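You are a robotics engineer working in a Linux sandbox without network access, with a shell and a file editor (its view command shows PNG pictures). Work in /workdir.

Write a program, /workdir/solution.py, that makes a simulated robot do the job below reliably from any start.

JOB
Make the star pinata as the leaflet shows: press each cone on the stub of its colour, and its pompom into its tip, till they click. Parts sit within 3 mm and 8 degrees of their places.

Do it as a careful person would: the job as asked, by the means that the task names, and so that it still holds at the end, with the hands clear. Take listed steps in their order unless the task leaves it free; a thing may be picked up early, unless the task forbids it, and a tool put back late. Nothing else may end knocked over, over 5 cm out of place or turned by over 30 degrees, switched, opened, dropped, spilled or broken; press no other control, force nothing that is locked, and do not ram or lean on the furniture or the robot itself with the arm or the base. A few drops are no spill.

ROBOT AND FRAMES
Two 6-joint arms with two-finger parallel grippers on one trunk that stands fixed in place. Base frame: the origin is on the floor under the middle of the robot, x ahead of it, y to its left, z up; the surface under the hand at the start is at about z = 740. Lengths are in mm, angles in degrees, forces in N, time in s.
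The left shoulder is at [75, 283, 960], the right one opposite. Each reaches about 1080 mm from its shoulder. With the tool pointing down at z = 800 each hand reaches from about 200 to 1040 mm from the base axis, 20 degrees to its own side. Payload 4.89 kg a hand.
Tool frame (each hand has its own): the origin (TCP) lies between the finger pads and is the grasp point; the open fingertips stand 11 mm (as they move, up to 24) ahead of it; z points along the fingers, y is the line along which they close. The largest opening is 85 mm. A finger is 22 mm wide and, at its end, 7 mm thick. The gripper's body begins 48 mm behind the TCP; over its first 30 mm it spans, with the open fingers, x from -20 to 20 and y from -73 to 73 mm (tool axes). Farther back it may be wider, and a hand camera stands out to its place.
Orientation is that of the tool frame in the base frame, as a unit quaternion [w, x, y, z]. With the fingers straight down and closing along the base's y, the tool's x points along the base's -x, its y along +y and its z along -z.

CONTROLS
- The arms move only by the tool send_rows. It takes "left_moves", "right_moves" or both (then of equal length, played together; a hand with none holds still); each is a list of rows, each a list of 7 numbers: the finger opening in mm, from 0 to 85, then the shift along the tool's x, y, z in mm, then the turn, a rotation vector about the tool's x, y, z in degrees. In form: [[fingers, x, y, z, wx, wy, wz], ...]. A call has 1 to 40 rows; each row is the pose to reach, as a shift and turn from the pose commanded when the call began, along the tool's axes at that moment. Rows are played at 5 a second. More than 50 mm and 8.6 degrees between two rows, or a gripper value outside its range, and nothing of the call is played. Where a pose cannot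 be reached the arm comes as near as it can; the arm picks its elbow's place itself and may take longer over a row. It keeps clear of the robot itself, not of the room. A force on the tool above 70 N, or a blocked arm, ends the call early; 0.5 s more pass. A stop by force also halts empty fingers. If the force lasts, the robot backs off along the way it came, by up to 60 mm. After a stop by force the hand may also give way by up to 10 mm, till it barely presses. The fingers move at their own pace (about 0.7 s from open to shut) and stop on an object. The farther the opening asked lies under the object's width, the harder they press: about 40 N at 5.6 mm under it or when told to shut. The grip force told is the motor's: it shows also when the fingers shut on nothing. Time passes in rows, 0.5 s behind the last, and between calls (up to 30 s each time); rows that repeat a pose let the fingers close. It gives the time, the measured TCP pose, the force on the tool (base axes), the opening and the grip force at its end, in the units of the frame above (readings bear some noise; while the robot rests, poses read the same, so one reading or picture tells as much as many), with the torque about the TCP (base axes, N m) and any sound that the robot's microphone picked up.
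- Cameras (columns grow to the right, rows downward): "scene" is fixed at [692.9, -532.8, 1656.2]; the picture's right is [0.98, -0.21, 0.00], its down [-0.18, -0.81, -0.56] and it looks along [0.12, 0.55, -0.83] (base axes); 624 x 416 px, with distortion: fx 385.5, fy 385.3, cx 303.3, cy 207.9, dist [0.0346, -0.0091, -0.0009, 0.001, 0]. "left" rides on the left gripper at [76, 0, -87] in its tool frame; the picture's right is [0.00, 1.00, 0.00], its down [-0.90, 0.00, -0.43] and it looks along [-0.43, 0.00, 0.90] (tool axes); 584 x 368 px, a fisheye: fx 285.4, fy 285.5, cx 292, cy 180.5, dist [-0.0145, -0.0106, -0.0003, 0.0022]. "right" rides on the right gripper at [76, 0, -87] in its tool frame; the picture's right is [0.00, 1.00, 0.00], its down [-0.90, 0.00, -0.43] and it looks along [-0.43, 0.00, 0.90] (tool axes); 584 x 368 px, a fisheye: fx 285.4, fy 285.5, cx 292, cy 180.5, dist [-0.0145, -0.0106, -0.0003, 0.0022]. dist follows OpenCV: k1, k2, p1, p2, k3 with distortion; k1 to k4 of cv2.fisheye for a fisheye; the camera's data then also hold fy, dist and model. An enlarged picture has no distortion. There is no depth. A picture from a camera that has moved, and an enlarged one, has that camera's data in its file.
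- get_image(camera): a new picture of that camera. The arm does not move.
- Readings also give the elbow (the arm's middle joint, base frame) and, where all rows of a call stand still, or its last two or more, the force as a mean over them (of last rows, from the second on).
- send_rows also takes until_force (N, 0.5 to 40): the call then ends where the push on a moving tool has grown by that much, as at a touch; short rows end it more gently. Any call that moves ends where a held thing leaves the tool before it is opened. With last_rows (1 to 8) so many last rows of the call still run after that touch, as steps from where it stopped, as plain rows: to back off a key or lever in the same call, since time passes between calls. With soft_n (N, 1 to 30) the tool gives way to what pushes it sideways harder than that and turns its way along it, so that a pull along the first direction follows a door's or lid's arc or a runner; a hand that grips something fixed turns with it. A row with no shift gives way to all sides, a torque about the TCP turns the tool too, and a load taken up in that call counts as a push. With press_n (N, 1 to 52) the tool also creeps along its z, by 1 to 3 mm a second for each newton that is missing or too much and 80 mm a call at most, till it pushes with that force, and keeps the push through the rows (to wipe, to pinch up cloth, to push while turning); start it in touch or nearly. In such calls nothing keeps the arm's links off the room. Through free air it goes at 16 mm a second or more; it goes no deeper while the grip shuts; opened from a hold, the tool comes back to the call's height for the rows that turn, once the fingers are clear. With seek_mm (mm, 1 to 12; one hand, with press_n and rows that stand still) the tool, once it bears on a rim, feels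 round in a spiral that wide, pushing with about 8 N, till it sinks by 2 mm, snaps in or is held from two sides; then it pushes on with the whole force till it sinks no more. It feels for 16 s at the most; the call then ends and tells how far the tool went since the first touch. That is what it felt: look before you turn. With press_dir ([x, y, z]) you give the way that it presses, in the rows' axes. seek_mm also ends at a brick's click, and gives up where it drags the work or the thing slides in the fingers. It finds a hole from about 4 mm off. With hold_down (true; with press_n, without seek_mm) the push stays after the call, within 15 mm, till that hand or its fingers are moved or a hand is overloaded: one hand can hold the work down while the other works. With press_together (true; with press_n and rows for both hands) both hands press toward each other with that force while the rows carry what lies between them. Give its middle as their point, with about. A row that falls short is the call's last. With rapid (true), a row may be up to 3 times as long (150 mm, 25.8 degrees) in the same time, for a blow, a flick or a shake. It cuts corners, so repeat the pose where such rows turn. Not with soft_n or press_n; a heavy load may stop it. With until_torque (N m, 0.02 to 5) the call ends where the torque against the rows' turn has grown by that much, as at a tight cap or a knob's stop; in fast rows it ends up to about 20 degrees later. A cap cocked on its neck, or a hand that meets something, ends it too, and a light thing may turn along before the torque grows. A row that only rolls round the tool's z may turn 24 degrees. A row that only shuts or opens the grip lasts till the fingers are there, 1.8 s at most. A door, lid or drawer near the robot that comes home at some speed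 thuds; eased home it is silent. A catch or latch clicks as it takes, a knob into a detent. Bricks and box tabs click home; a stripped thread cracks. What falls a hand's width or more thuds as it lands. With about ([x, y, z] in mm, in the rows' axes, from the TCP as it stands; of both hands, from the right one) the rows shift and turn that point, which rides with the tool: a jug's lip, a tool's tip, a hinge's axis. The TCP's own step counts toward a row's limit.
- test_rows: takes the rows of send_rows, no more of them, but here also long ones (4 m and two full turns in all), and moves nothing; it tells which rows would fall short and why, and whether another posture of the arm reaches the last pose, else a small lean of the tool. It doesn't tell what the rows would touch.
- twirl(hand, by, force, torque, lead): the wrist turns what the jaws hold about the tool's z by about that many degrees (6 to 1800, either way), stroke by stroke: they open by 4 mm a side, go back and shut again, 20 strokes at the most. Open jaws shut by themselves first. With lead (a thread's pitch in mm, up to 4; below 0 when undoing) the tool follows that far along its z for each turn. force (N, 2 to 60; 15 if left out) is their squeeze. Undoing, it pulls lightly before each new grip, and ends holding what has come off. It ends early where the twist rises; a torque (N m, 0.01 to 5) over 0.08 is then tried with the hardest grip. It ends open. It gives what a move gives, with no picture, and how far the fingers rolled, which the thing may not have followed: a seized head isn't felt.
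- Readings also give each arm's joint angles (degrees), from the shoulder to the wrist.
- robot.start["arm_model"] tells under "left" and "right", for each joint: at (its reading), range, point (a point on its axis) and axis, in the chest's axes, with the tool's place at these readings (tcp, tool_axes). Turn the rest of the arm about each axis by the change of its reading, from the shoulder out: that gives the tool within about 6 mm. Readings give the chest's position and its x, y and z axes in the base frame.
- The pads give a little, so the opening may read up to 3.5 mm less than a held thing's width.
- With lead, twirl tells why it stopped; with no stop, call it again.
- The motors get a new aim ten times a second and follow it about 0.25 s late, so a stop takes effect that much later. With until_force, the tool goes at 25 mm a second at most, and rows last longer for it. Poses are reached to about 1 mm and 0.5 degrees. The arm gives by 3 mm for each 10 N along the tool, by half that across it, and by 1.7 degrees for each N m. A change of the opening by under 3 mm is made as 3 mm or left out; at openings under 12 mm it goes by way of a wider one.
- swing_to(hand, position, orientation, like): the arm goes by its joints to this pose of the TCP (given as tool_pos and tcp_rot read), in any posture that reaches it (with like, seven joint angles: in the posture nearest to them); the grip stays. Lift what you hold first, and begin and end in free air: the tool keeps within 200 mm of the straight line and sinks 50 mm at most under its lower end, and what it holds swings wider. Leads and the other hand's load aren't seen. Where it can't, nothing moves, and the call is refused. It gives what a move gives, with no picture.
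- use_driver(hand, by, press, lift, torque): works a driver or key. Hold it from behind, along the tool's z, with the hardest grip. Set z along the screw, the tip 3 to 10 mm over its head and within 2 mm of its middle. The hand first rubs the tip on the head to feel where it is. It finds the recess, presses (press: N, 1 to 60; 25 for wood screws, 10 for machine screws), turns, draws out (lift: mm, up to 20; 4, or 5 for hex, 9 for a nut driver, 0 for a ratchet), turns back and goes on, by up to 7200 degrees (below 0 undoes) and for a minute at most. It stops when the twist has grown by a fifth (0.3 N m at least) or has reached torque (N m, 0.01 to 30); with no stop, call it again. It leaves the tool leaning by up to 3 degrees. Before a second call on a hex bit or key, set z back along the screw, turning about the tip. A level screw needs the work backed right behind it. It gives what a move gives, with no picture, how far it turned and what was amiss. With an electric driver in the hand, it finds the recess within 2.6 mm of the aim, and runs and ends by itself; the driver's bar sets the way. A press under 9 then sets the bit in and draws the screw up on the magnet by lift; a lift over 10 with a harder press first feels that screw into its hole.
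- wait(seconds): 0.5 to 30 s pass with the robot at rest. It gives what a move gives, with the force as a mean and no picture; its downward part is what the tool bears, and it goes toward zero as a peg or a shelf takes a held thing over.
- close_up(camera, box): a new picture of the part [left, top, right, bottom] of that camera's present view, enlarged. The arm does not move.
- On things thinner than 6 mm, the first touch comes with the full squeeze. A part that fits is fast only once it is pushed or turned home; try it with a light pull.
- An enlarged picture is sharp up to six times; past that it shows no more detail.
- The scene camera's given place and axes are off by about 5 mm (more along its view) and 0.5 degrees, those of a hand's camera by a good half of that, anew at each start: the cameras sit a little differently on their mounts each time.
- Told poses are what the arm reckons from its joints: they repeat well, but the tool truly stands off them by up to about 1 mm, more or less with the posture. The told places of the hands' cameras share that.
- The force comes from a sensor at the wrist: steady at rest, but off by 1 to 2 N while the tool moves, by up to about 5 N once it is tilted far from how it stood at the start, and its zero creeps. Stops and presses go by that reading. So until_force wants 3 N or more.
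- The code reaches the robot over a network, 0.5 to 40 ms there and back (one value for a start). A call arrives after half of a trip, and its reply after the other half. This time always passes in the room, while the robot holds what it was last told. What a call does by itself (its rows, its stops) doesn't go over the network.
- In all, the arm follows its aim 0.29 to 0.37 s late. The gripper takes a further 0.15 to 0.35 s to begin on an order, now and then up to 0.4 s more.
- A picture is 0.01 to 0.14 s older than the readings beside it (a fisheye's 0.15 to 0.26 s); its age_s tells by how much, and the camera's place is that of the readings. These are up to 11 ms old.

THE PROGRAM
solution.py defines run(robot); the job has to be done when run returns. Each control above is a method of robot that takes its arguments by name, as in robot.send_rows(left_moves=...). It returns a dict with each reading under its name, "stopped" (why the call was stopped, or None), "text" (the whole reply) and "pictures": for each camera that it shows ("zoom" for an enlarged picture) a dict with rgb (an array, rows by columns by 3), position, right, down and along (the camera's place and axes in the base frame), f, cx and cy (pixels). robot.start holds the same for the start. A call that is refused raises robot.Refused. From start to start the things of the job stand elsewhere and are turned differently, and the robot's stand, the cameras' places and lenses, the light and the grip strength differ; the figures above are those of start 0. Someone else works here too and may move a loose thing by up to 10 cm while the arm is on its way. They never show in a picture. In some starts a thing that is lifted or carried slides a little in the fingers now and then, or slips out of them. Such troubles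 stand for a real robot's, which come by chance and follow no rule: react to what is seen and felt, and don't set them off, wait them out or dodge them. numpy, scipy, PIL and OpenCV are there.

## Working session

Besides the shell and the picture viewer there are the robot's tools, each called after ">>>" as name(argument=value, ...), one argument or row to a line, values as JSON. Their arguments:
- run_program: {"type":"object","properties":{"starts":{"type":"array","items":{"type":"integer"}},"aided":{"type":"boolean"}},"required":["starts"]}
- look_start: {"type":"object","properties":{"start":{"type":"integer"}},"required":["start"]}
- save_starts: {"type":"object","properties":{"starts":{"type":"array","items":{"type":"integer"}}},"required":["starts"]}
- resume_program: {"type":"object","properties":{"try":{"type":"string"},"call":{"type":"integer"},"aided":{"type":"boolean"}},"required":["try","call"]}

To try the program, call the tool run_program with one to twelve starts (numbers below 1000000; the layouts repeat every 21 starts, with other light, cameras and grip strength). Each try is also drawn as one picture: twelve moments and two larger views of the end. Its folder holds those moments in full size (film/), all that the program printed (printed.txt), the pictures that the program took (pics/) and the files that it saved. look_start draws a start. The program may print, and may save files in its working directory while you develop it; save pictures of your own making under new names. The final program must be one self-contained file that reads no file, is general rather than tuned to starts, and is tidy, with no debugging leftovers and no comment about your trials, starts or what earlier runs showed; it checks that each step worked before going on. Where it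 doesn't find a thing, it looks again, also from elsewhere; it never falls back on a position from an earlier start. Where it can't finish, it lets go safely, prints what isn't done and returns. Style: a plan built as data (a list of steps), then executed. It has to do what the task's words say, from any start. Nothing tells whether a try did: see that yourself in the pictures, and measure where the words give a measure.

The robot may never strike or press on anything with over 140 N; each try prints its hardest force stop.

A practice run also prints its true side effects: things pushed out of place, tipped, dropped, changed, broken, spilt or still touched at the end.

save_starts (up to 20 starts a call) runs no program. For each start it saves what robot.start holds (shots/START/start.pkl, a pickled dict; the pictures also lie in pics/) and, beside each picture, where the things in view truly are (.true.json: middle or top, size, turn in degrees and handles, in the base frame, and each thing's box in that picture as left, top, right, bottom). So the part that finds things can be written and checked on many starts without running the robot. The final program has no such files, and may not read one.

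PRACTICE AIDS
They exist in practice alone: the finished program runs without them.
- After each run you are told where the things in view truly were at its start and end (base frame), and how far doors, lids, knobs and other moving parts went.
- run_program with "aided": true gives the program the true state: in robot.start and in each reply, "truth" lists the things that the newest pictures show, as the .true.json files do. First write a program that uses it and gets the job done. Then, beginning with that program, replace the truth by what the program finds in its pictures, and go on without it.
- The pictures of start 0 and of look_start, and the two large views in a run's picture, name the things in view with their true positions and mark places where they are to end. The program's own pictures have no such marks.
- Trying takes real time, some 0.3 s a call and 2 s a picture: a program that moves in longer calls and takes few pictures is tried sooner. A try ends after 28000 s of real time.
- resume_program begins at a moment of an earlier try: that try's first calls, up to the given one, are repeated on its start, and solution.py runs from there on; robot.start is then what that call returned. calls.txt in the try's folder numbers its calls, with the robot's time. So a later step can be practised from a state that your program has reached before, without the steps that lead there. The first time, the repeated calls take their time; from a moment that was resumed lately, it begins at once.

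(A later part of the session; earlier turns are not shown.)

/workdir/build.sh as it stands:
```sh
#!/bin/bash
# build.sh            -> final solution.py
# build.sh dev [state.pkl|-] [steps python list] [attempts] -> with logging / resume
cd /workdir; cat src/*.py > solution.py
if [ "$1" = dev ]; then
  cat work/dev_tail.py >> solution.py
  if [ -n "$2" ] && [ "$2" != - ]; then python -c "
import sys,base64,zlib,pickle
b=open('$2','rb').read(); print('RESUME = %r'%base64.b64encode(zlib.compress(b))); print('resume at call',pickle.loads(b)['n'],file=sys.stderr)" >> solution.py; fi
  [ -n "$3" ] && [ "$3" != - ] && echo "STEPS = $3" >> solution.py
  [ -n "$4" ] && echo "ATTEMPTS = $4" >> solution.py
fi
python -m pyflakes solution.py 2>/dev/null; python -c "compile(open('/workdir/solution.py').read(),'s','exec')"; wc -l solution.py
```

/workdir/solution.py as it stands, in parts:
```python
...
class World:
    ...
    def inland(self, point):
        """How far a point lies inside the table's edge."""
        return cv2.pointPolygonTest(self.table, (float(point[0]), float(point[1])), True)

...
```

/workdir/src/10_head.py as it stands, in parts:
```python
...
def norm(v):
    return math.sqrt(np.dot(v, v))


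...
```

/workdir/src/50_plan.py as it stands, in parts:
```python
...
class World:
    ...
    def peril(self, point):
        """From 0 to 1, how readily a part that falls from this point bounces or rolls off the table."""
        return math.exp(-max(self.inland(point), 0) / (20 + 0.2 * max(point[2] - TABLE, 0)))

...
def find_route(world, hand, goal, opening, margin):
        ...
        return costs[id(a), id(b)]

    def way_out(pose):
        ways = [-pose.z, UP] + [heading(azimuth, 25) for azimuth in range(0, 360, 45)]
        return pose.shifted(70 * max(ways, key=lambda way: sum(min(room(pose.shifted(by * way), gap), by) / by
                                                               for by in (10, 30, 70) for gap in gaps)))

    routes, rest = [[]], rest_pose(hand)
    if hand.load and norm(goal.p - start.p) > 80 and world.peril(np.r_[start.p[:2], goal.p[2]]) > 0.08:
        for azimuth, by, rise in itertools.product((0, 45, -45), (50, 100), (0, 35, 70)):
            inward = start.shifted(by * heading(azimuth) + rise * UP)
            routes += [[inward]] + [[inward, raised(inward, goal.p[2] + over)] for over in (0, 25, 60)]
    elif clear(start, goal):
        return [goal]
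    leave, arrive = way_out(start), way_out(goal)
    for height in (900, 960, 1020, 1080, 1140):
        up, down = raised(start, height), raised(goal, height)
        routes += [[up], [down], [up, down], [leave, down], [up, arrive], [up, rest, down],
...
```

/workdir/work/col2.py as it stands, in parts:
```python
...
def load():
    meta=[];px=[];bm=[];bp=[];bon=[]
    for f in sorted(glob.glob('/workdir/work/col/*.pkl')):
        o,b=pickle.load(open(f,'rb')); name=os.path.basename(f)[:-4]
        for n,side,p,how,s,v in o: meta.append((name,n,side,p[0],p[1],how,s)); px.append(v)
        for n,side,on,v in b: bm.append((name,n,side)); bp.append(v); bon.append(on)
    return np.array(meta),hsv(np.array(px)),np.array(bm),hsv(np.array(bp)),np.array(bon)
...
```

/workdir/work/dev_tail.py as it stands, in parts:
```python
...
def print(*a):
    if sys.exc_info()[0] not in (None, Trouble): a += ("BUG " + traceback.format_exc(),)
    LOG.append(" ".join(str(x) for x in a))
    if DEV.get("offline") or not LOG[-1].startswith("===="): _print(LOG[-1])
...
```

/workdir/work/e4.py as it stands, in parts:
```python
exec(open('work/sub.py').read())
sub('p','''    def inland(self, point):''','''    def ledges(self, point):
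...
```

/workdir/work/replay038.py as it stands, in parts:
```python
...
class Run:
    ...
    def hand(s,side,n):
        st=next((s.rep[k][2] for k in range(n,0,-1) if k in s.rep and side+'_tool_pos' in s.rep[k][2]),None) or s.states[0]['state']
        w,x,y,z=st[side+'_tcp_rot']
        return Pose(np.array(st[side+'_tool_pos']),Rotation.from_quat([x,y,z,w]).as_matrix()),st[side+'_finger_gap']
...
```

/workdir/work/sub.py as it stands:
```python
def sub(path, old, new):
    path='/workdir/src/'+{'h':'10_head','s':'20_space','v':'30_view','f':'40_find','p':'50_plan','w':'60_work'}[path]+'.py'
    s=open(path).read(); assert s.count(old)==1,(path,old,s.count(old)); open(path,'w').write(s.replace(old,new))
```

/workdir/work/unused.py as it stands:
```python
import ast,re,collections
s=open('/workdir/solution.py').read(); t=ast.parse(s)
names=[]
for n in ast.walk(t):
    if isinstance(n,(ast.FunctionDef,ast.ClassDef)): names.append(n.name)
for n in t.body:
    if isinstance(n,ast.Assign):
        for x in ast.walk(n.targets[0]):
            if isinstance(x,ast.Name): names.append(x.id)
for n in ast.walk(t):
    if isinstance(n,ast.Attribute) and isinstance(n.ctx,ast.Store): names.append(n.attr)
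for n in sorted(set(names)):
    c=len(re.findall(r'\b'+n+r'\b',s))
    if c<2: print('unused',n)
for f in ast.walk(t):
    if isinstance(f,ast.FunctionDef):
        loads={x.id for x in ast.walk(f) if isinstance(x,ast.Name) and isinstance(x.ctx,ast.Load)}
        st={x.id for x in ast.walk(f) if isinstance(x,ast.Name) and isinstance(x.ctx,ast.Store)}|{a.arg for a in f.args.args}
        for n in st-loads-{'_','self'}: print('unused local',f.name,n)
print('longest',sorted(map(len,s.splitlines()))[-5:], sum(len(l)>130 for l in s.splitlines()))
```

```bash
cd /workdir && python - <<'EOF'
exec(open('work/sub.py').read())
sub('p','''    if hand.load and norm(goal.p - start.p) > 80 and world.peril(np.r_[start.p[:2], goal.p[2]]) > 0.08:
''','''    if hand.load and norm(goal.p - start.p) > 80:
''')
EOF
timeout 560 python work/t75.py 040 037 | cut -c1-200
```

```text
start43 299 pompom orange [ 732. -197.  833.] in 132 old 25 0.60 1.50 new 30 0.35 0.86 [ 832. -197.  833.] [ 721. -125.  921.] 0.2s
start43 533 pompom yellow [ 736. -254.  833.] in 136 old 23 1.27 2.20 new 26 0.72 1.29 [ 836. -254.  903.] [ 749.   62. 1038.] 0.3s
start45 60 cone orange [843. 276. 836.] in 191 old 24 0.77 1.64 new 29 0.59 1.24 [943. 276. 871.] [734.  99. 892.] 0.2s
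start45 244 cone pink [806. 428. 822.] in 151 old 23 0.96 2.04 new 27 0.59 1.25 [906. 428. 822.] [734.  93. 900.] 0.2s
start45 308 pompom orange [ 863. -388.  810.] in 176 old 21 0.94 1.71 new 26 0.78 1.38 [ 934. -317.  810.] [ 722. -130.  928.] 0.2s
start45 346 pompom blue [ 910. -197.  832.] in 258 old 25 1.09 1.88 new 30 0.92 1.58 [ 981. -267.  832.] [ 717. -146.  922.] 0.2s
start46 254 cone yellow [650. 288. 813.] in 49 old 31 2.39 3.89 new 31 2.02 3.50 [721. 359. 813.] [721. 359. 987.] [760.  30. 962.] 0.4s
start46 293 pompom orange [ 731. -196.  832.] in 131 old 23 0.55 1.37 new 28 0.32 0.80 [ 831. -196.  832.] [ 721. -124.  922.] 0.2s
start46 479 pompom pink [ 718. -419.  810.] in 118 old 11 0.31 0.75 new 14 0.19 0.46 [ 789. -348.  810.] [ 718. -101.  929.] 0.2s
start46 562 pompom yellow [ 736. -255.  833.] in 136 old 23 1.33 2.29 new 26 0.76 1.34 [ 836. -255.  903.] [ 744.   65. 1037.] 0.3s
start48 318 pompom orange [ 732. -297.  832.] in 134 old 21 0.44 1.13 new 26 0.26 0.67 [ 832. -297.  832.] [ 720. -224.  923.] 0.2s
start49 133 cone blue [760. 461. 823.] in 160 old 12 0.22 0.58 new 15 0.11 0.31 [860. 461. 893.] [736. 178. 898.] 0.2s
start49 455 pompom red [795. -94. 832.] in 195 old 13 0.64 1.14 new 18 0.50 0.87 [895. -94. 832.] [667. -53. 917.] 0.2s
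start49 605 pompom green [ 731. -226.  832.] in 131 old 13 0.86 1.58 new 18 0.59 1.07 [ 831. -226.  832.] [666. -48. 916.] 0.2s
start55 59 cone orange [874. 368. 818.] in 272 old 36 0.30 0.86 new 36 0.20 0.61 [909. 404. 818.] [732. 158. 893.] 0.3s
start55 431 pompom red [ 796. -147.  832.] in 196 old 23 0.53 1.17 new 28 0.38 0.82 [ 896. -147.  832.] [703. -92. 922.] 0.2s
start55 573 pompom green [ 730. -276.  832.] in 130 old 20 0.73 1.60 new 25 0.45 0.98 [ 830. -276.  832.] [698. -83. 923.] 0.2s
start57 53 cone orange [793. 325. 821.] in 193 old 28 0.50 1.30 new 30 0.23 0.64 [893. 325. 856.] [724.  20. 899.] 0.2s
start57 402 pompom red [ 833. -443.  810.] in 161 old 33 0.47 1.14 new 38 0.35 0.86 [ 933. -443.  810.] [ 716. -191.  929.] 0.2s
start57 553 pompom yellow [ 736. -305.  833.] in 134 old 27 2.08 3.29 new 26 0.99 1.71 [ 807. -376.  903.] [ 735.  -20. 1039.] 0.4s
start58 109 cone blue [716. 352. 837.] in 120 old 24 0.42 1.24 new 29 0.25 0.77 [816. 352. 872.] [734.  89. 895.] 0.2s
start60 421 pompom red [ 796. -146.  832.] in 196 old 23 0.62 1.32 new 28 0.45 0.93 [ 896. -146.  832.] [696. -93. 923.] 0.2s
start60 546 pompom green [ 759. -335.  809.] in 156 old 15 0.45 0.98 new 19 0.33 0.72 [ 859. -335.  844.] [689. -68. 920.] 0.3s
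start60 594 pompom yellow [ 738. -377.  811.] in 131 old 28 1.60 2.76 new 31 0.89 1.63 [ 838. -377.  846.] [ 733.   70. 1028.] 0.3s
start65 133 cone green [684. 411. 819.] in 84 old 17 0.42 1.24 new 22 0.22 0.73 [784. 411. 854.] [734.  60. 899.] 0.3s
start65 272 cone yellow [834. 194. 811.] in 234 old 31 0.88 1.62 new 32 0.59 1.16 [869. 159. 846.] [869. 159. 987.] [740. -32. 962.] 1.0s
start65 564 pompom pink [ 814. -399.  810.] in 157 old 37 0.54 1.34 new 43 0.40 1.00 [ 914. -399.  810.] [ 717. -122.  930.] 0.2s
start65 614 pompom green [ 748. -390.  806.] in 148 old 37 0.79 1.96 new 42 0.49 1.21 [ 848. -390.  806.] [ 716. -124.  925.] 0.2s
start65 719 pompom yellow [ 737. -417.  810.] in 137 old 30 1.57 2.76 new 33 0.84 1.57 [ 837. -417.  845.] [ 740.   32. 1026.] 0.3s
start68 232 cone pink [768. 353. 818.] in 161 old 18 0.31 0.86 new 22 0.19 0.53 [868. 353. 818.] [720.  28. 894.] 0.2s
start68 406 pompom red [ 796. -296.  833.] in 191 old 21 0.41 0.97 new 26 0.30 0.67 [ 896. -296.  833.] [ 714. -222.  921.] 0.2s
start68 610 pompom yellow [ 738. -518.  810.] in 130 old 32 1.81 3.15 new 35 0.96 1.78 [ 838. -518.  844.] [ 741.  -50. 1027.] 0.3s
start82 96 cone blue [817. 332. 825.] in 165 old 26 0.84 2.01 new 28 0.64 1.60 [862. 287. 854.] [862. 287. 900.] [798. 475. 900.] [798. 475. 802.] 0.6s
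start82 279 cone yellow [699. 199. 810.] in 47 old 30 2.34 3.70 new 30 2.04 3.37 [799. 199. 810.] [799. 199. 982.] [743. -29. 957.] 0.4s
start82 438 pompom purple [ 815. -434.  810.] in 160 old 10 0.74 1.24 new 14 0.59 0.98 [ 886. -364.  845.] [ 721. -151.  929.] 0.2s
start21019 96 cone blue [818. 332. 824.] in 172 old 23 0.77 1.92 new 26 1.07 2.25 [ 818.  332. 1020.] [759. 495. 802.] 0.6s
start21019 322 pompom orange [ 781. -245.  832.] in 134 old 23 1.35 2.55 new 28 0.87 1.63 [ 881. -245.  832.] [ 722. -175.  922.] 0.2s
start420012 49 cone orange [834. 353. 819.] in 232 old 37 0.39 1.11 new 40 0.20 0.59 [934. 353. 819.] [732. 136. 894.] 0.3s
start420012 87 cone blue [728. 444. 818.] in 125 old 35 0.54 1.68 new 40 0.39 1.21 [798. 373. 853.] [735. 140. 893.] 0.2s
start420012 266 cone yellow [768. 283. 818.] in 167 old 30 1.61 2.73 new 37 0.89 1.64 [868. 283. 853.] [ 868.  283. 1020.] [755.  48. 960.] 1.0s
start630014 282 cone pink [706. 390. 821.] in 102 old 12 0.27 0.78 new 17 0.17 0.52 [806. 390. 856.] [735. 100. 901.] 0.2s
start630014 437 pompom red [ 796. -196.  832.] in 191 old 23 0.43 1.02 new 28 0.30 0.70 [ 896. -196.  832.] [ 718. -133.  922.] 0.2s
238 [19.77  0.49  1.03 20.66  0.44  0.92  0.13  0.24]
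```

```bash
cd /workdir && python - <<'EOF'
import json,glob,collections
seen=collections.defaultdict(list)
for f in sorted(glob.glob('shots/*/pics/*scene*.true.json')+glob.glob('shots/*/*scene*.true.json')):
    j=json.load(open(f)); j=j if isinstance(j,list) else j.get('things',j)
    for t in j:
        n=t['name']
        if 'cone' in n or 'pompom' in n and 'board' not in n: continue
        seen[n].append((f.split('/')[1],[round(v) for v in t.get('centre',t.get('top'))],[round(v) for v in t.get('size',[])]))
for n,v in seen.items(): print(n,len(v),v if len(v)<6 else v[:3])
EOF
```

```text
papered pinata pot 20 [('0', [779, 22, 812], [110, 110, 145]), ('1', [791, 21, 812], [110, 110, 145]), ('10', [766, -54, 812], [110, 110, 145])]
pompom board 12 [('0', [800, -210, 751], [190, 190, 22]), ('1', [800, -260, 751], [190, 190, 22]), ('10', [800, -310, 751], [190, 190, 22])]
```

```bash
cd /workdir && python - <<'EOF'
exec(open('work/sub.py').read())
sub('p','''    if hand.load and norm(goal.p - start.p) > 80:
''','''    if hand.load and norm(goal.p - start.p) > 80 and world.inland(start.p) < 170:
''')
EOF
timeout 560 python work/t75.py 040 037 034 | cut -c1-200 | (grep -i "differ\|^[0-9]"); ./build.sh && python work/unused.py; diff solution.py work/final_038.py; cp -r src src_041; cp solution.py work/final_041.py; md5sum solution.py
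```

```text
440 [19.92  0.54  1.09 20.55  0.5   1.01  0.12  0.17]
2185 solution.py
longest [129, 129, 130, 130, 130] 0
51c51
< # Likewise in glare, which pales them, and in the shade, where the table's light tints them, with the range of brightness.
---
> # Likewise in the shade, where the table's light tints them, with the range of brightness.
53d52
<     ("orange", 24, 12, 0.5, 0.88, 1.1),
1240,1241c1239,1240
<         """From 0 to 1, how readily a part that falls from this point bounces or rolls off the table."""
<         return math.exp(-max(self.inland(point), 0) / (20 + 0.2 * max(point[2] - TABLE, 0)))
---
>         """From 0 to 1, how readily a part that falls from this point bounces off the table."""
>         return math.exp(-max(self.inland(point), 0) / (8 + 0.2 * max(point[2] - TABLE, 0)))
1330c1329
<     if hand.load and norm(goal.p - start.p) > 80 and world.inland(start.p) < 170:
---
>     if hand.load and norm(goal.p - start.p) > 80 and world.inland(start.p) < 130:
1333c1332
<             routes += [[inward]] + [[inward, raised(inward, goal.p[2] + over)] for over in (0, 25, 60)]
---
>             routes += [[inward], [inward, raised(inward, goal.p[2])], [inward, raised(inward, goal.p[2] + 60)]]
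0e369e5a38c029559ce8620a1b7af228  solution.py
```

>>> run_program(
  starts=[100,101,102,103,104,105,106,107,108,109,110,111],
)

```text
start 100: the program ran to its end; ended at 1197 s after 587 calls; force stops 0; side effects: none; picture: runs/041_start100/film.png
truly, at the start (base frame, mm): papered pinata pot middle [782.0, 101.0, 812.0], turned -2.0 degrees; yellow cone middle [747.0, 217.0, 762.0], turned 32.0 degrees; red cone middle [985.0, 418.0, 756.0], turned 5.0 degrees; blue cone middle [724.0, 350.0, 795.0], turned -90.0 degrees; orange cone middle [725.0, 293.0, 765.0], turned 92.0 degrees; green cone middle [789.0, 322.0, 765.0], turned -159.0 degrees; pink cone middle [715.0, 431.0, 765.0], turned -113.0 degrees; purple cone middle [876.0, 274.0, 795.0], turned -90.0 degrees; yellow pompom middle [735.0, -260.0, 768.0], turned -90.0 degrees; red pompom middle [683.0, -283.0, 755.0], turned -151.0 degrees; blue pompom middle [668.0, -230.0, 750.0], turned 168.0 degrees; orange pompom middle [915.0, -257.0, 749.0], turned 102.0 degrees; green pompom middle [704.0, -364.0, 749.0], turned 166.0 degrees; pink pompom middle [766.0, -390.0, 749.0], turned -165.0 degrees; purple pompom middle [840.0, -393.0, 750.0], turned -168.0 degrees; cone board middle [800.0, 350.0, 744.0], turned -90.0 degrees
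truly, at the end (base frame, mm): papered pinata pot middle [748.0, 13.0, 812.0], turned 80.0 degrees; yellow cone middle [748.0, 13.0, 934.0], turned -111.0 degrees; red cone middle [765.0, 105.0, 874.0], turned 63.0 degrees; blue cone middle [676.0, 74.0, 874.0], turned 62.0 degrees; orange cone middle [659.0, -19.0, 874.0], turned -67.0 degrees; green cone middle [731.0, -80.0, 874.0], turned -7.0 degrees; pink cone middle [819.0, -48.0, 874.0], turned 56.0 degrees; purple cone middle [836.0, 44.0, 874.0], turned -51.0 degrees; yellow pompom middle [748.0, 13.0, 987.0], turned 46.0 degrees; red pompom middle [773.0, 152.0, 897.0], turned -145.0 degrees; blue pompom middle [639.0, 105.0, 897.0], turned -44.0 degrees; orange pompom middle [614.0, -35.0, 897.0], turned -60.0 degrees; green pompom middle [722.0, -127.0, 897.0], turned 107.0 degrees; pink pompom middle [856.0, -79.0, 897.0], turned 142.0 degrees; purple pompom middle [881.0, 60.0, 897.0], turned -169.0 degrees
The star pinata is finished.

start 101: the program ran to its end; ended at 1539 s after 743 calls; force stops 0; side effects: none; picture: runs/041_start101/film.png
truly, at the start (base frame, mm): papered pinata pot middle [898.0, 178.0, 812.0], turned -47.0 degrees; yellow cone middle [760.0, 327.0, 763.0], turned -34.0 degrees; red cone middle [926.0, 526.0, 795.0], turned -90.0 degrees; blue cone middle [896.0, 431.0, 765.0], turned -36.0 degrees; orange cone middle [863.0, 274.0, 756.0], turned -63.0 degrees; green cone middle [760.0, 437.0, 765.0], turned 32.0 degrees; pink cone middle [844.0, 546.0, 765.0], turned -59.0 degrees; purple cone middle [847.0, 424.0, 765.0], turned 11.0 degrees; yellow pompom middle [785.0, -160.0, 768.0], turned -90.0 degrees; red pompom middle [758.0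, -285.0, 750.0], turned 171.0 degrees; blue pompom middle [961.0, -162.0, 749.0], turned 58.0 degrees; orange pompom middle [785.0, -95.0, 768.0], turned -90.0 degrees; green pompom middle [902.0, -282.0, 750.0], turned 75.0 degrees; pink pompom middle [732.0, -169.0, 749.0], turned -158.0 degrees; purple pompom middle [738.0, -232.0, 755.0], turned -150.0 degrees
truly, at the end (base frame, mm): papered pinata pot middle [738.0, 89.0, 812.0], turned 80.0 degrees; yellow cone middle [738.0, 89.0, 934.0], turned -110.0 degrees; red cone middle [754.0, 182.0, 874.0], turned 6.0 degrees; blue cone middle [666.0, 150.0, 874.0], turned -124.0 degrees; orange cone middle [649.0, 57.0, 874.0], turned 116.0 degrees; green cone middle [721.0, -4.0, 874.0], turned -12.0 degrees; pink cone middle [809.0, 28.0, 874.0], turned 54.0 degrees; purple cone middle [826.0, 121.0, 874.0], turned 69.0 degrees; yellow pompom middle [738.0, 89.0, 987.0], turned 46.0 degrees; red pompom middle [763.0, 229.0, 897.0], turned -116.0 degrees; blue pompom middle [629.0, 181.0, 897.0], turned -135.0 degrees; orange pompom middle [604.0, 41.0, 897.0], turned 116.0 degrees; green pompom middle [712.0, -51.0, 897.0], turned 77.0 degrees; pink pompom middle [846.0, -3.0, 897.0], turned 114.0 degrees; purple pompom middle [871.0, 137.0, 897.0], turned -174.0 degrees
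fit cone orange: the fingers did not get round the orange cone
fit cone orange: the fingers did not get round the orange cone
fit cone blue: the blue cone is not seen before its joint
fit cone purple: the purple cone slipped out of the fingers
fit pompom blue: the blue pompom lies badly in the fingers
The star pinata is finished.

start 102: the program ran to its end; ended at 1182 s after 594 calls; force stops 0; side effects: none; picture: runs/041_start102/film.png
truly, at the start (base frame, mm): papered pinata pot middle [853.0, 83.0, 812.0], turned -131.0 degrees; yellow cone middle [709.0, 366.0, 765.0], turned 105.0 degrees; red cone middle [778.0, 239.0, 756.0], turned 46.0 degrees; blue cone middle [888.0, 525.0, 761.0], turned 126.0 degrees; orange cone middle [797.0, 362.0, 765.0], turned -51.0 degrees; green cone middle [876.0, 447.0, 765.0], turned -120.0 degrees; pink cone middle [715.0, 275.0, 763.0], turned -154.0 degrees; purple cone middle [808.0, 488.0, 769.0], turned 86.0 degrees; yellow pompom middle [687.0, -156.0, 755.0], turned -168.0 degrees; red pompom middle [800.0, -145.0, 768.0], turned -90.0 degrees; blue pompom middle [917.0, -229.0, 749.0], turned -113.0 degrees; orange pompom middle [684.0, -300.0, 750.0], turned 60.0 degrees; green pompom middle [753.0, -326.0, 755.0], turned -76.0 degrees; pink pompom middle [800.0, -333.0, 750.0], turned 138.0 degrees; purple pompom middle [865.0, -275.0, 768.0], turned -90.0 degrees; cone board middle [801.0, 394.0, 744.0], turned -91.0 degrees
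truly, at the end (base frame, mm): papered pinata pot middle [738.0, 96.0, 812.0], turned 80.0 degrees; yellow cone middle [738.0, 96.0, 934.0], turned -97.0 degrees; red cone middle [755.0, 189.0, 874.0], turned -9.0 degrees; blue cone middle [666.0, 157.0, 874.0], turned -125.0 degrees; orange cone middle [650.0, 64.0, 874.0], turned -66.0 degrees; green cone middle [722.0, 3.0, 874.0], turned -4.0 degrees; pink cone middle [810.0, 35.0, 874.0], turned 38.0 degrees; purple cone middle [827.0, 128.0, 874.0], turned 114.0 degrees; yellow pompom middle [738.0, 96.0, 987.0], turned -93.0 degrees; red pompom middle [763.0, 236.0, 897.0], turned -16.0 degrees; blue pompom middle [630.0, 188.0, 897.0], turned 29.0 degrees; orange pompom middle [605.0, 48.0, 897.0], turned 10.0 degrees; green pompom middle [713.0, -44.0, 897.0], turned 92.0 degrees; pink pompom middle [847.0, 5.0, 897.0], turned 149.0 degrees; purple pompom middle [872.0, 144.0, 897.0], turned 74.0 degrees
The star pinata is finished.

start 103: the program ran to its end; ended at 1162 s after 581 calls; force stops 0; side effects: none; picture: runs/041_start103/film.png
truly, at the start (base frame, mm): papered pinata pot middle [856.0, 57.0, 812.0], turned 0.0 degrees; yellow cone middle [701.0, 195.0, 756.0], turned -118.0 degrees; red cone middle [729.0, 310.0, 763.0], turned -89.0 degrees; blue cone middle [808.0, 302.0, 765.0], turned -18.0 degrees; orange cone middle [893.0, 201.0, 766.0], turned -160.0 degrees; green cone middle [783.0, 394.0, 795.0], turned -94.0 degrees; pink cone middle [902.0, 509.0, 756.0], turned -39.0 degrees; purple cone middle [925.0, 297.0, 765.0], turned -64.0 degrees; yellow pompom middle [966.0, -363.0, 749.0], turned 102.0 degrees; red pompom middle [715.0, -250.0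, 750.0], turned -4.0 degrees; blue pompom middle [915.0, -245.0, 768.0], turned -90.0 degrees; orange pompom middle [785.0, -245.0, 768.0], turned -90.0 degrees; green pompom middle [750.0, -425.0, 750.0], turned 105.0 degrees; pink pompom middle [902.0, -424.0, 749.0], turned 127.0 degrees; purple pompom middle [814.0, -425.0, 753.0], turned 103.0 degrees; pompom board middle [850.0, -310.0, 751.0], turned -90.0 degrees
truly, at the end (base frame, mm): papered pinata pot middle [750.0, 21.0, 812.0], turned 79.0 degrees; yellow cone middle [750.0, 21.0, 934.0], turned 8.0 degrees; red cone middle [767.0, 114.0, 874.0], turned 172.0 degrees; blue cone middle [678.0, 82.0, 874.0], turned -125.0 degrees; orange cone middle [661.0, -10.0, 874.0], turned -65.0 degrees; green cone middle [733.0, -72.0, 874.0], turned 178.0 degrees; pink cone middle [821.0, -40.0, 874.0], turned 35.0 degrees; purple cone middle [839.0, 52.0, 874.0], turned 112.0 degrees; yellow pompom middle [750.0, 21.0, 987.0], turned -168.0 degrees; red pompom middle [776.0, 161.0, 897.0], turned -143.0 degrees; blue pompom middle [642.0, 113.0, 897.0], turned 97.0 degrees; orange pompom middle [616.0, -26.0, 897.0], turned 86.0 degrees; green pompom middle [724.0, -119.0, 897.0], turned 68.0 degrees; pink pompom middle [858.0, -71.0, 897.0], turned 154.0 degrees; purple pompom middle [884.0, 68.0, 897.0], turned 172.0 degrees
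The star pinata is finished.

start 104: the program ran to its end; ended at 1149 s after 561 calls; force stops 0; side effects: none; picture: runs/041_start104/film.png
truly, at the start (base frame, mm): papered pinata pot middle [811.0, -7.0, 812.0], turned 0.0 degrees; yellow cone middle [822.0, 251.0, 765.0], turned 156.0 degrees; red cone middle [936.0, 527.0, 756.0], turned 13.0 degrees; blue cone middle [680.0, 356.0, 763.0], turned 104.0 degrees; orange cone middle [892.0, 405.0, 765.0], turned -90.0 degrees; green cone middle [808.0, 339.0, 765.0], turned -78.0 degrees; pink cone middle [761.0, 453.0, 765.0], turned 110.0 degrees; purple cone middle [746.0, 257.0, 765.0], turned 2.0 degrees; yellow pompom middle [669.0, -314.0, 750.0], turned -122.0 degrees; red pompom middle [727.0, -377.0, 749.0], turned -38.0 degrees; blue pompom middle [865.0, -195.0, 768.0], turned -90.0 degrees; orange pompom middle [735.0, -195.0, 768.0], turned -90.0 degrees; green pompom middle [796.0, -376.0, 750.0], turned 144.0 degrees; pink pompom middle [800.0, -325.0, 768.0], turned -90.0 degrees; purple pompom middle [683.0, -238.0, 750.0], turned 83.0 degrees; pompom board middle [800.0, -260.0, 751.0], turned -90.0 degrees
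truly, at the end (base frame, mm): papered pinata pot middle [749.0, 67.0, 812.0], turned 79.0 degrees; yellow cone middle [749.0, 67.0, 934.0], turned -97.0 degrees; red cone middle [767.0, 159.0, 874.0], turned -165.0 degrees; blue cone middle [678.0, 129.0, 874.0], turned -132.0 degrees; orange cone middle [660.0, 36.0, 874.0], turned -68.0 degrees; green cone middle [731.0, -26.0, 874.0], turned -7.0 degrees; pink cone middle [820.0, 5.0, 874.0], turned 53.0 degrees; purple cone middle [838.0, 97.0, 874.0], turned 109.0 degrees; yellow pompom middle [749.0, 67.0, 987.0], turned -164.0 degrees; red pompom middle [776.0, 206.0, 897.0], turned 128.0 degrees; blue pompom middle [642.0, 160.0, 897.0], turned 170.0 degrees; orange pompom middle [615.0, 21.0, 897.0], turned 102.0 degrees; green pompom middle [721.0, -72.0, 897.0], turned 90.0 degrees; pink pompom middle [856.0, -27.0, 897.0], turned -131.0 degrees; purple pompom middle [883.0, 113.0, 897.0], turned -129.0 degrees
The star pinata is finished.

start 105: the program ran to its end; ended at 1186 s after 572 calls; force stops 0; side effects: none; picture: runs/041_start105/film.png
truly, at the start (base frame, mm): papered pinata pot middle [779.0, 22.0, 812.0], turned -39.0 degrees; yellow cone middle [700.0, 303.0, 767.0], turned -158.0 degrees; red cone middle [880.0, 481.0, 795.0], turned -92.0 degrees; blue cone middle [721.0, 384.0, 765.0], turned 13.0 degrees; orange cone middle [809.0, 313.0, 765.0], turned -113.0 degrees; green cone middle [692.0, 510.0, 765.0], turned 97.0 degrees; pink cone middle [787.0, 380.0, 765.0], turned 2.0 degrees; purple cone middle [870.0, 407.0, 765.0], turned -115.0 degrees; yellow pompom middle [735.0, -210.0, 768.0], turned -90.0 degrees; red pompom middle [800.0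, -145.0, 768.0], turned -90.0 degrees; blue pompom middle [865.0, -145.0, 768.0], turned -90.0 degrees; orange pompom middle [683.0, -166.0, 749.0], turned 69.0 degrees; green pompom middle [758.0, -338.0, 750.0], turned -19.0 degrees; pink pompom middle [670.0, -310.0, 750.0], turned -125.0 degrees; purple pompom middle [911.0, -279.0, 749.0], turned 60.0 degrees
truly, at the end (base frame, mm): papered pinata pot middle [739.0, 95.0, 812.0], turned 80.0 degrees; yellow cone middle [739.0, 95.0, 934.0], turned -169.0 degrees; red cone middle [755.0, 188.0, 874.0], turned 4.0 degrees; blue cone middle [666.0, 155.0, 874.0], turned -126.0 degrees; orange cone middle [651.0, 62.0, 874.0], turned -65.0 degrees; green cone middle [723.0, 2.0, 874.0], turned -1.0 degrees; pink cone middle [812.0, 35.0, 874.0], turned 53.0 degrees; purple cone middle [827.0, 128.0, 874.0], turned 116.0 degrees; yellow pompom middle [739.0, 95.0, 987.0], turned 45.0 degrees; red pompom middle [762.0, 235.0, 897.0], turned 78.0 degrees; blue pompom middle [629.0, 185.0, 897.0], turned 28.0 degrees; orange pompom middle [606.0, 45.0, 897.0], turned 97.0 degrees; green pompom middle [715.0, -45.0, 897.0], turned 124.0 degrees; pink pompom middle [848.0, 4.0, 897.0], turned 131.0 degrees; purple pompom middle [872.0, 144.0, 897.0], turned 172.0 degrees
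The star pinata is finished.

start 106: the program ran to its end; ended at 1165 s after 562 calls; force stops 0; side effects: none; picture: runs/041_start106/film.png
truly, at the start (base frame, mm): papered pinata pot middle [791.0, 21.0, 812.0], turned 119.0 degrees; yellow cone middle [640.0, 310.0, 756.0], turned -51.0 degrees; red cone middle [885.0, 482.0, 762.0], turned 175.0 degrees; blue cone middle [784.0, 354.0, 765.0], turned 176.0 degrees; orange cone middle [770.0, 262.0, 765.0], turned 121.0 degrees; green cone middle [709.0, 382.0, 765.0], turned 14.0 degrees; pink cone middle [836.0, 347.0, 765.0], turned -21.0 degrees; purple cone middle [890.0, 277.0, 765.0], turned 3.0 degrees; yellow pompom middle [735.0, -260.0, 768.0], turned -90.0 degrees; red pompom middle [889.0, -400.0, 750.0], turned -36.0 degrees; blue pompom middle [865.0, -195.0, 768.0], turned -90.0 degrees; orange pompom middle [735.0, -195.0, 768.0], turned -90.0 degrees; green pompom middle [735.0, -400.0, 750.0], turned -38.0 degrees; pink pompom middle [638.0, -199.0, 749.0], turned -93.0 degrees; purple pompom middle [677.0, -314.0, 750.0], turned 89.0 degrees; cone board middle [800.0, 350.0, 744.0], turned -90.0 degrees
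truly, at the end (base frame, mm): papered pinata pot middle [750.0, 68.0, 812.0], turned 80.0 degrees; yellow cone middle [750.0, 68.0, 934.0], turned 9.0 degrees; red cone middle [767.0, 160.0, 874.0], turned 175.0 degrees; blue cone middle [678.0, 128.0, 874.0], turned -125.0 degrees; orange cone middle [662.0, 36.0, 874.0], turned -64.0 degrees; green cone middle [734.0, -25.0, 874.0], turned -5.0 degrees; pink cone middle [822.0, 7.0, 874.0], turned 53.0 degrees; purple cone middle [839.0, 100.0, 874.0], turned 115.0 degrees; yellow pompom middle [750.0, 68.0, 987.0], turned 44.0 degrees; red pompom middle [775.0, 207.0, 897.0], turned -110.0 degrees; blue pompom middle [642.0, 159.0, 897.0], turned 156.0 degrees; orange pompom middle [617.0, 19.0, 897.0], turned 103.0 degrees; green pompom middle [725.0, -72.0, 897.0], turned 74.0 degrees; pink pompom middle [859.0, -24.0, 897.0], turned 135.0 degrees; purple pompom middle [884.0, 116.0, 897.0], turned -144.0 degrees
The star pinata is finished.

start 107: the program ran to its end; ended at 1241 s after 583 calls; force stops 0; side effects: none; picture: runs/041_start107/film.png
truly, at the start (base frame, mm): papered pinata pot middle [795.0, 81.0, 812.0], turned 57.0 degrees; yellow cone middle [833.0, 194.0, 756.0], turned -57.0 degrees; red cone middle [956.0, 498.0, 756.0], turned -30.0 degrees; blue cone middle [772.0, 353.0, 765.0], turned 28.0 degrees; orange cone middle [894.0, 150.0, 756.0], turned -92.0 degrees; green cone middle [687.0, 412.0, 763.0], turned -76.0 degrees; pink cone middle [785.0, 462.0, 767.0], turned -25.0 degrees; purple cone middle [857.0, 360.0, 765.0], turned 106.0 degrees; yellow pompom middle [669.0, -391.0, 750.0], turned 172.0 degrees; red pompom middle [800.0,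 -195.0, 768.0], turned -90.0 degrees; blue pompom middle [865.0, -195.0, 768.0], turned -90.0 degrees; orange pompom middle [692.0, -226.0, 749.0], turned -118.0 degrees; green pompom middle [754.0, -393.0, 750.0], turned -25.0 degrees; pink pompom middle [818.0, -401.0, 749.0], turned -42.0 degrees; purple pompom middle [909.0, -342.0, 750.0], turned 92.0 degrees; cone board middle [809.0, 355.0, 744.0], turned -88.0 degrees
truly, at the end (base frame, mm): papered pinata pot middle [756.0, 61.0, 812.0], turned 79.0 degrees; yellow cone middle [756.0, 61.0, 934.0], turned 155.0 degrees; red cone middle [774.0, 154.0, 874.0], turned -118.0 degrees; blue cone middle [685.0, 123.0, 874.0], turned -137.0 degrees; orange cone middle [666.0, 31.0, 874.0], turned -68.0 degrees; green cone middle [737.0, -31.0, 874.0], turned -9.0 degrees; pink cone middle [826.0, -1.0, 874.0], turned 51.0 degrees; purple cone middle [845.0, 91.0, 874.0], turned 115.0 degrees; yellow pompom middle [756.0, 61.0, 987.0], turned -109.0 degrees; red pompom middle [784.0, 200.0, 897.0], turned 46.0 degrees; blue pompom middle [649.0, 155.0, 897.0], turned 25.0 degrees; orange pompom middle [621.0, 16.0, 897.0], turned -25.0 degrees; green pompom middle [728.0, -78.0, 897.0], turned 72.0 degrees; pink pompom middle [862.0, -33.0, 897.0], turned 115.0 degrees; purple pompom middle [890.0, 107.0, 897.0], turned -147.0 degrees
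The star pinata is finished.

start 108: the program ran to its end; ended at 1270 s after 642 calls; force stops 0; side effects: none; picture: runs/041_start108/film.png
truly, at the start (base frame, mm): papered pinata pot middle [859.0, 84.0, 812.0], turned -40.0 degrees; yellow cone middle [754.0, 229.0, 763.0], turned -22.0 degrees; red cone middle [917.0, 472.0, 762.0], turned -119.0 degrees; blue cone middle [774.0, 350.0, 795.0], turned -90.0 degrees; orange cone middle [850.0, 274.0, 795.0], turned -90.0 degrees; green cone middle [722.0, 426.0, 763.0], turned -91.0 degrees; pink cone middle [806.0, 427.0, 765.0], turned -26.0 degrees; purple cone middle [913.0, 304.0, 765.0], turned -64.0 degrees; yellow pompom middle [725.0, -219.0, 750.0], turned -139.0 degrees; red pompom middle [850.0, -195.0, 768.0], turned -90.0 degrees; blue pompom middle [915.0, -195.0, 768.0], turned -90.0 degrees; orange pompom middle [858.0, -388.0, 750.0], turned -145.0 degrees; green pompom middle [727.0, -347.0, 750.0], turned -112.0 degrees; pink pompom middle [924.0, -376.0, 749.0], turned -1.0 degrees; purple pompom middle [803.0, -378.0, 749.0], turned 50.0 degrees; cone board middle [850.0, 350.0, 744.0], turned -90.0 degrees
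truly, at the end (base frame, mm): papered pinata pot middle [750.0, 49.0, 812.0], turned 79.0 degrees; yellow cone middle [750.0, 49.0, 934.0], turned -115.0 degrees; red cone middle [768.0, 142.0, 874.0], turned 173.0 degrees; blue cone middle [679.0, 111.0, 874.0], turned 59.0 degrees; orange cone middle [661.0, 19.0, 874.0], turned 134.0 degrees; green cone middle [732.0, -43.0, 874.0], turned -10.0 degrees; pink cone middle [821.0, -13.0, 874.0], turned 52.0 degrees; purple cone middle [839.0, 80.0, 874.0], turned 113.0 degrees; yellow pompom middle [750.0, 49.0, 987.0], turned -80.0 degrees; red pompom middle [777.0, 188.0, 897.0], turned 133.0 degrees; blue pompom middle [643.0, 143.0, 897.0], turned 42.0 degrees; orange pompom middle [615.0, 3.0, 897.0], turned -20.0 degrees; green pompom middle [722.0, -90.0, 897.0], turned -73.0 degrees; pink pompom middle [857.0, -44.0, 897.0], turned 46.0 degrees; purple pompom middle [884.0, 95.0, 897.0], turned -173.0 degrees
fit pompom green: the green pompom slipped out of the fingers
fit pompom green: the green pompom lies badly in the fingers
The star pinata is finished.

start 109: the program ran to its end; ended at 1136 s after 571 calls; force stops 0; side effects: none; picture: runs/041_start109/film.png
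truly, at the start (base frame, mm): papered pinata pot middle [769.0, 32.0, 812.0], turned -35.0 degrees; yellow cone middle [650.0, 283.0, 756.0], turned -32.0 degrees; red cone middle [924.0, 501.0, 756.0], turned -142.0 degrees; blue cone middle [772.0, 365.0, 765.0], turned -157.0 degrees; orange cone middle [876.0, 338.0, 765.0], turned 174.0 degrees; green cone middle [642.0, 364.0, 758.0], turned -158.0 degrees; pink cone middle [811.0, 254.0, 765.0], turned 16.0 degrees; purple cone middle [889.0, 412.0, 765.0], turned -116.0 degrees; yellow pompom middle [735.0, -260.0, 768.0], turned -90.0 degrees; red pompom middle [675.0, -232.0, 750.0], turned 123.0 degrees; blue pompom middle [865.0, -195.0, 768.0], turned -90.0 degrees; orange pompom middle [735.0, -195.0, 768.0], turned -90.0 degrees; green pompom middle [892.0, -375.0, 750.0], turned 153.0 degrees; pink pompom middle [702.0, -385.0, 749.0], turned -153.0 degrees; purple pompom middle [807.0, -373.0, 750.0], turned 154.0 degrees; pompom board middle [800.0, -260.0, 751.0], turned -90.0 degrees
truly, at the end (base frame, mm): papered pinata pot middle [745.0, 64.0, 812.0], turned 79.0 degrees; yellow cone middle [745.0, 64.0, 934.0], turned -98.0 degrees; red cone middle [763.0, 157.0, 874.0], turned 70.0 degrees; blue cone middle [674.0, 126.0, 874.0], turned -126.0 degrees; orange cone middle [656.0, 33.0, 874.0], turned -68.0 degrees; green cone middle [728.0, -28.0, 874.0], turned 153.0 degrees; pink cone middle [817.0, 3.0, 874.0], turned 49.0 degrees; purple cone middle [834.0, 95.0, 874.0], turned 114.0 degrees; yellow pompom middle [745.0, 64.0, 987.0], turned 113.0 degrees; red pompom middle [772.0, 204.0, 897.0], turned -139.0 degrees; blue pompom middle [638.0, 157.0, 897.0], turned 69.0 degrees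; orange pompom middle [611.0, 17.0, 897.0], turned 103.0 degrees; green pompom middle [719.0, -75.0, 897.0], turned 70.0 degrees; pink pompom middle [853.0, -29.0, 897.0], turned 117.0 degrees; purple pompom middle [879.0, 111.0, 897.0], turned 170.0 degrees
The star pinata is finished.

start 110: the program ran to its end; ended at 1229 s after 582 calls; force stops 0; side effects: none; picture: runs/041_start110/film.png
truly, at the start (base frame, mm): papered pinata pot middle [811.0, -17.0, 812.0], turned 175.0 degrees; yellow cone middle [731.0, 129.0, 762.0], turned 29.0 degrees; red cone middle [984.0, 365.0, 756.0], turned -161.0 degrees; blue cone middle [792.0, 278.0, 765.0], turned -166.0 degrees; orange cone middle [694.0, 244.0, 765.0], turned -54.0 degrees; green cone middle [795.0, 157.0, 765.0], turned -47.0 degrees; pink cone middle [765.0, 349.0, 765.0], turned -63.0 degrees; purple cone middle [872.0, 290.0, 765.0], turned -114.0 degrees; yellow pompom middle [678.0, -303.0, 750.0], turned 110.0 degrees; red pompom middle [800.0, -295.0, 768.0], turned -90.0 degrees; blue pompom middle [677.0, -372.0, 750.0], turned -119.0 degrees; orange pompom middle [735.0, -295.0, 768.0], turned -90.0 degrees; green pompom middle [886.0, -490.0, 750.0], turned -173.0 degrees; pink pompom middle [726.0, -523.0, 750.0], turned 56.0 degrees; purple pompom middle [798.0, -492.0, 750.0], turned -160.0 degrees
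truly, at the end (base frame, mm): papered pinata pot middle [751.0, -37.0, 812.0], turned 76.0 degrees; yellow cone middle [751.0, -37.0, 934.0], turned -104.0 degrees; red cone middle [774.0, 54.0, 874.0], turned -81.0 degrees; blue cone middle [683.0, 28.0, 874.0], turned -129.0 degrees; orange cone middle [661.0, -64.0, 874.0], turned -70.0 degrees; green cone middle [729.0, -129.0, 874.0], turned -9.0 degrees; pink cone middle [819.0, -102.0, 874.0], turned 51.0 degrees; purple cone middle [842.0, -11.0, 874.0], turned 111.0 degrees; yellow pompom middle [751.0, -37.0, 987.0], turned -143.0 degrees; red pompom middle [785.0, 101.0, 897.0], turned -37.0 degrees; blue pompom middle [649.0, 61.0, 897.0], turned -108.0 degrees; orange pompom middle [615.0, -77.0, 897.0], turned 100.0 degrees; green pompom middle [718.0, -175.0, 897.0], turned 73.0 degrees; pink pompom middle [854.0, -135.0, 897.0], turned 132.0 degrees; purple pompom middle [888.0, 2.0, 897.0], turned -162.0 degrees
The star pinata is finished.

start 111: the program ran to its end; ended at 1218 s after 602 calls; force stops 0; side effects: none; picture: runs/041_start111/film.png
truly, at the start (base frame, mm): papered pinata pot middle [804.0, -2.0, 812.0], turned -66.0 degrees; yellow cone middle [710.0, 130.0, 763.0], turned -24.0 degrees; red cone middle [883.0, 295.0, 765.0], turned -56.0 degrees; blue cone middle [801.0, 255.0, 765.0], turned -105.0 degrees; orange cone middle [806.0, 153.0, 765.0], turned -119.0 degrees; green cone middle [673.0, 325.0, 762.0], turned -37.0 degrees; pink cone middle [764.0, 357.0, 765.0], turned -108.0 degrees; purple cone middle [868.0, 214.0, 765.0], turned -14.0 degrees; yellow pompom middle [849.0, -497.0, 750.0], turned -142.0 degrees; red pompom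 middle [798.0, -480.0, 750.0], turned -14.0 degrees; blue pompom middle [865.0, -295.0, 768.0], turned -90.0 degrees; orange pompom middle [735.0, -295.0, 768.0], turned -90.0 degrees; green pompom middle [735.0, -474.0, 755.0], turned -71.0 degrees; pink pompom middle [683.0, -411.0, 750.0], turned -122.0 degrees; purple pompom middle [913.0, -334.0, 749.0], turned 39.0 degrees; pompom board middle [800.0, -360.0, 751.0], turned -90.0 degrees
truly, at the end (base frame, mm): papered pinata pot middle [750.0, -38.0, 812.0], turned 80.0 degrees; yellow cone middle [750.0, -38.0, 934.0], turned -168.0 degrees; red cone middle [767.0, 55.0, 874.0], turned 162.0 degrees; blue cone middle [678.0, 23.0, 874.0], turned -127.0 degrees; orange cone middle [661.0, -70.0, 874.0], turned -67.0 degrees; green cone middle [733.0, -131.0, 874.0], turned -11.0 degrees; pink cone middle [822.0, -99.0, 874.0], turned 49.0 degrees; purple cone middle [839.0, -6.0, 874.0], turned 113.0 degrees; yellow pompom middle [750.0, -38.0, 987.0], turned -148.0 degrees; red pompom middle [776.0, 101.0, 897.0], turned -132.0 degrees; blue pompom middle [642.0, 54.0, 897.0], turned 138.0 degrees; orange pompom middle [617.0, -86.0, 897.0], turned 87.0 degrees; green pompom middle [725.0, -178.0, 897.0], turned 69.0 degrees; pink pompom middle [858.0, -130.0, 897.0], turned 159.0 degrees; purple pompom middle [884.0, 10.0, 897.0], turned 144.0 degrees
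The star pinata is finished.
```

```bash
cd /workdir; cat work/endcheck.py; cat work/tile.py; cat > work/e041.txt <<'EOF'
100 748 13 80 748 13 765 105 676 74 659 -19 731 -80 819 -48 836 44 748 13 773 152 639 105 614 -35 722 -127 856 -79 881 60
101 738 89 80 738 89 754 182 666 150 649 57 721 -4 809 28 826 121 738 89 763 229 629 181 604 41 712 -51 846 -3 871 137
102 738 96 80 738 96 755 189 666 157 650 64 722 3 810 35 827 128 738 96 763 236 630 188 605 48 713 -44 847 5 872 144
103 750 21 79 750 21 767 114 678 82 661 -10 733 -72 821 -40 839 52 750 21 776 161 642 113 616 -26 724 -119 858 -71 884 68
104 749 67 79 749 67 767 159 678 129 660 36 731 -26 820 5 838 97 749 67 776 206 642 160 615 21 721 -72 856 -27 883 113
105 739 95 80 739 95 755 188 666 155 651 62 723 2 812 35 827 128 739 95 762 235 629 185 606 45 715 -45 848 4 872 144
106 750 68 80 750 68 767 160 678 128 662 36 734 -25 822 7 839 100 750 68 775 207 642 159 617 19 725 -72 859 -24 884 116
107 756 61 79 756 61 774 154 685 123 666 31 737 -31 826 -1 845 91 756 61 784 200 649 155 621 16 728 -78 862 -33 890 107
108 750 49 79 750 49 768 142 679 111 661 19 732 -43 821 -13 839 80 750 49 777 188 643 143 615 3 722 -90 857 -44 884 95
109 745 64 79 745 64 763 157 674 126 656 33 728 -28 817 3 834 95 745 64 772 204 638 157 611 17 719 -75 853 -29 879 111
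110 751 -37 76 751 -37 774 54 683 28 661 -64 729 -129 819 -102 842 -11 751 -37 785 101 649 61 615 -77 718 -175 854 -135 888 2
111 750 -38 80 750 -38 767 55 678 23 661 -70 733 -131 822 -99 839 -6 750 -38 776 101 642 54 617 -86 725 -178 858 -130 884 10
EOF
python work/endcheck.py < work/e041.txt; ls runs/041_start101 runs/041_start101/film
```

```text
import numpy as np,sys
# start, pot x y yaw, then x y of yellow red blue orange green pink purple cones, then of the pompoms
order=['yellow','red','blue','orange','green','pink','purple']; ring=["orange","blue","red","purple","pink","green"]
for l in sys.stdin:
    v=list(map(float,l.split())); pot=np.array(v[1:3]); P=np.array(v[4:]).reshape(2,7,2); worst=[]
    for k,r in enumerate((94.1,142.0)):
        e=[]
        for c,p in zip(order,P[k]):
            a=np.radians(v[3]+120-60*ring.index(c)) if c!='yellow' else 0
            e.append(np.linalg.norm(p-pot-(c!='yellow')*r*np.array([np.cos(a),np.sin(a)])))
        worst.append(max(e))
    print(int(v[0]),'worst cone %.1f mm, worst pompom %.1f mm'%tuple(worst))
import sys,cv2,numpy as np
# tile.py out cols height files...
out,cols,h=sys.argv[1],int(sys.argv[2]),int(sys.argv[3])
ims=[cv2.imread(f) for f in sys.argv[4:]]
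ims=[cv2.resize(i,(int(i.shape[1]*h/i.shape[0]),h),interpolation=cv2.INTER_CUBIC if h>i.shape[0] else cv2.INTER_AREA) for i in ims]
for i,f in zip(ims,sys.argv[4:]): cv2.putText(i,f.split('/')[-1][:-4],(4,14),0,0.45,(0,255,255),1)
w=max(i.shape[1] for i in ims)
ims=[cv2.copyMakeBorder(i,0,0,0,w-i.shape[1],0) for i in ims]
while len(ims)%cols: ims.append(np.zeros_like(ims[0]))
cv2.imwrite(out,np.vstack([np.hstack(ims[i:i+cols]) for i in range(0,len(ims),cols)]))
100 worst cone 1.3 mm, worst pompom 1.6 mm
101 worst cone 1.2 mm, worst pompom 1.4 mm
102 worst cone 0.7 mm, worst pompom 1.1 mm
103 worst cone 1.2 mm, worst pompom 1.4 mm
104 worst cone 0.6 mm, worst pompom 1.0 mm
105 worst cone 1.0 mm, worst pompom 1.8 mm
106 worst cone 0.9 mm, worst pompom 0.9 mm
107 worst cone 1.2 mm, worst pompom 1.4 mm
108 worst cone 0.6 mm, worst pompom 1.0 mm
109 worst cone 1.2 mm, worst pompom 1.2 mm
110 worst cone 1.2 mm, worst pompom 1.4 mm
111 worst cone 0.7 mm, worst pompom 1.6 mm
runs/041_start101:
calls.txt
film
film.png
pics
printed.txt
solution.py

runs/041_start101/film:
00_0s.png
01_43s.png
02_105s.png
03_153s.png
04_227s.png
05_366s.png
06_511s.png
07_789s.png
08_927s.png
09_1091s.png
10_1348s.png
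11_1539s.png
```

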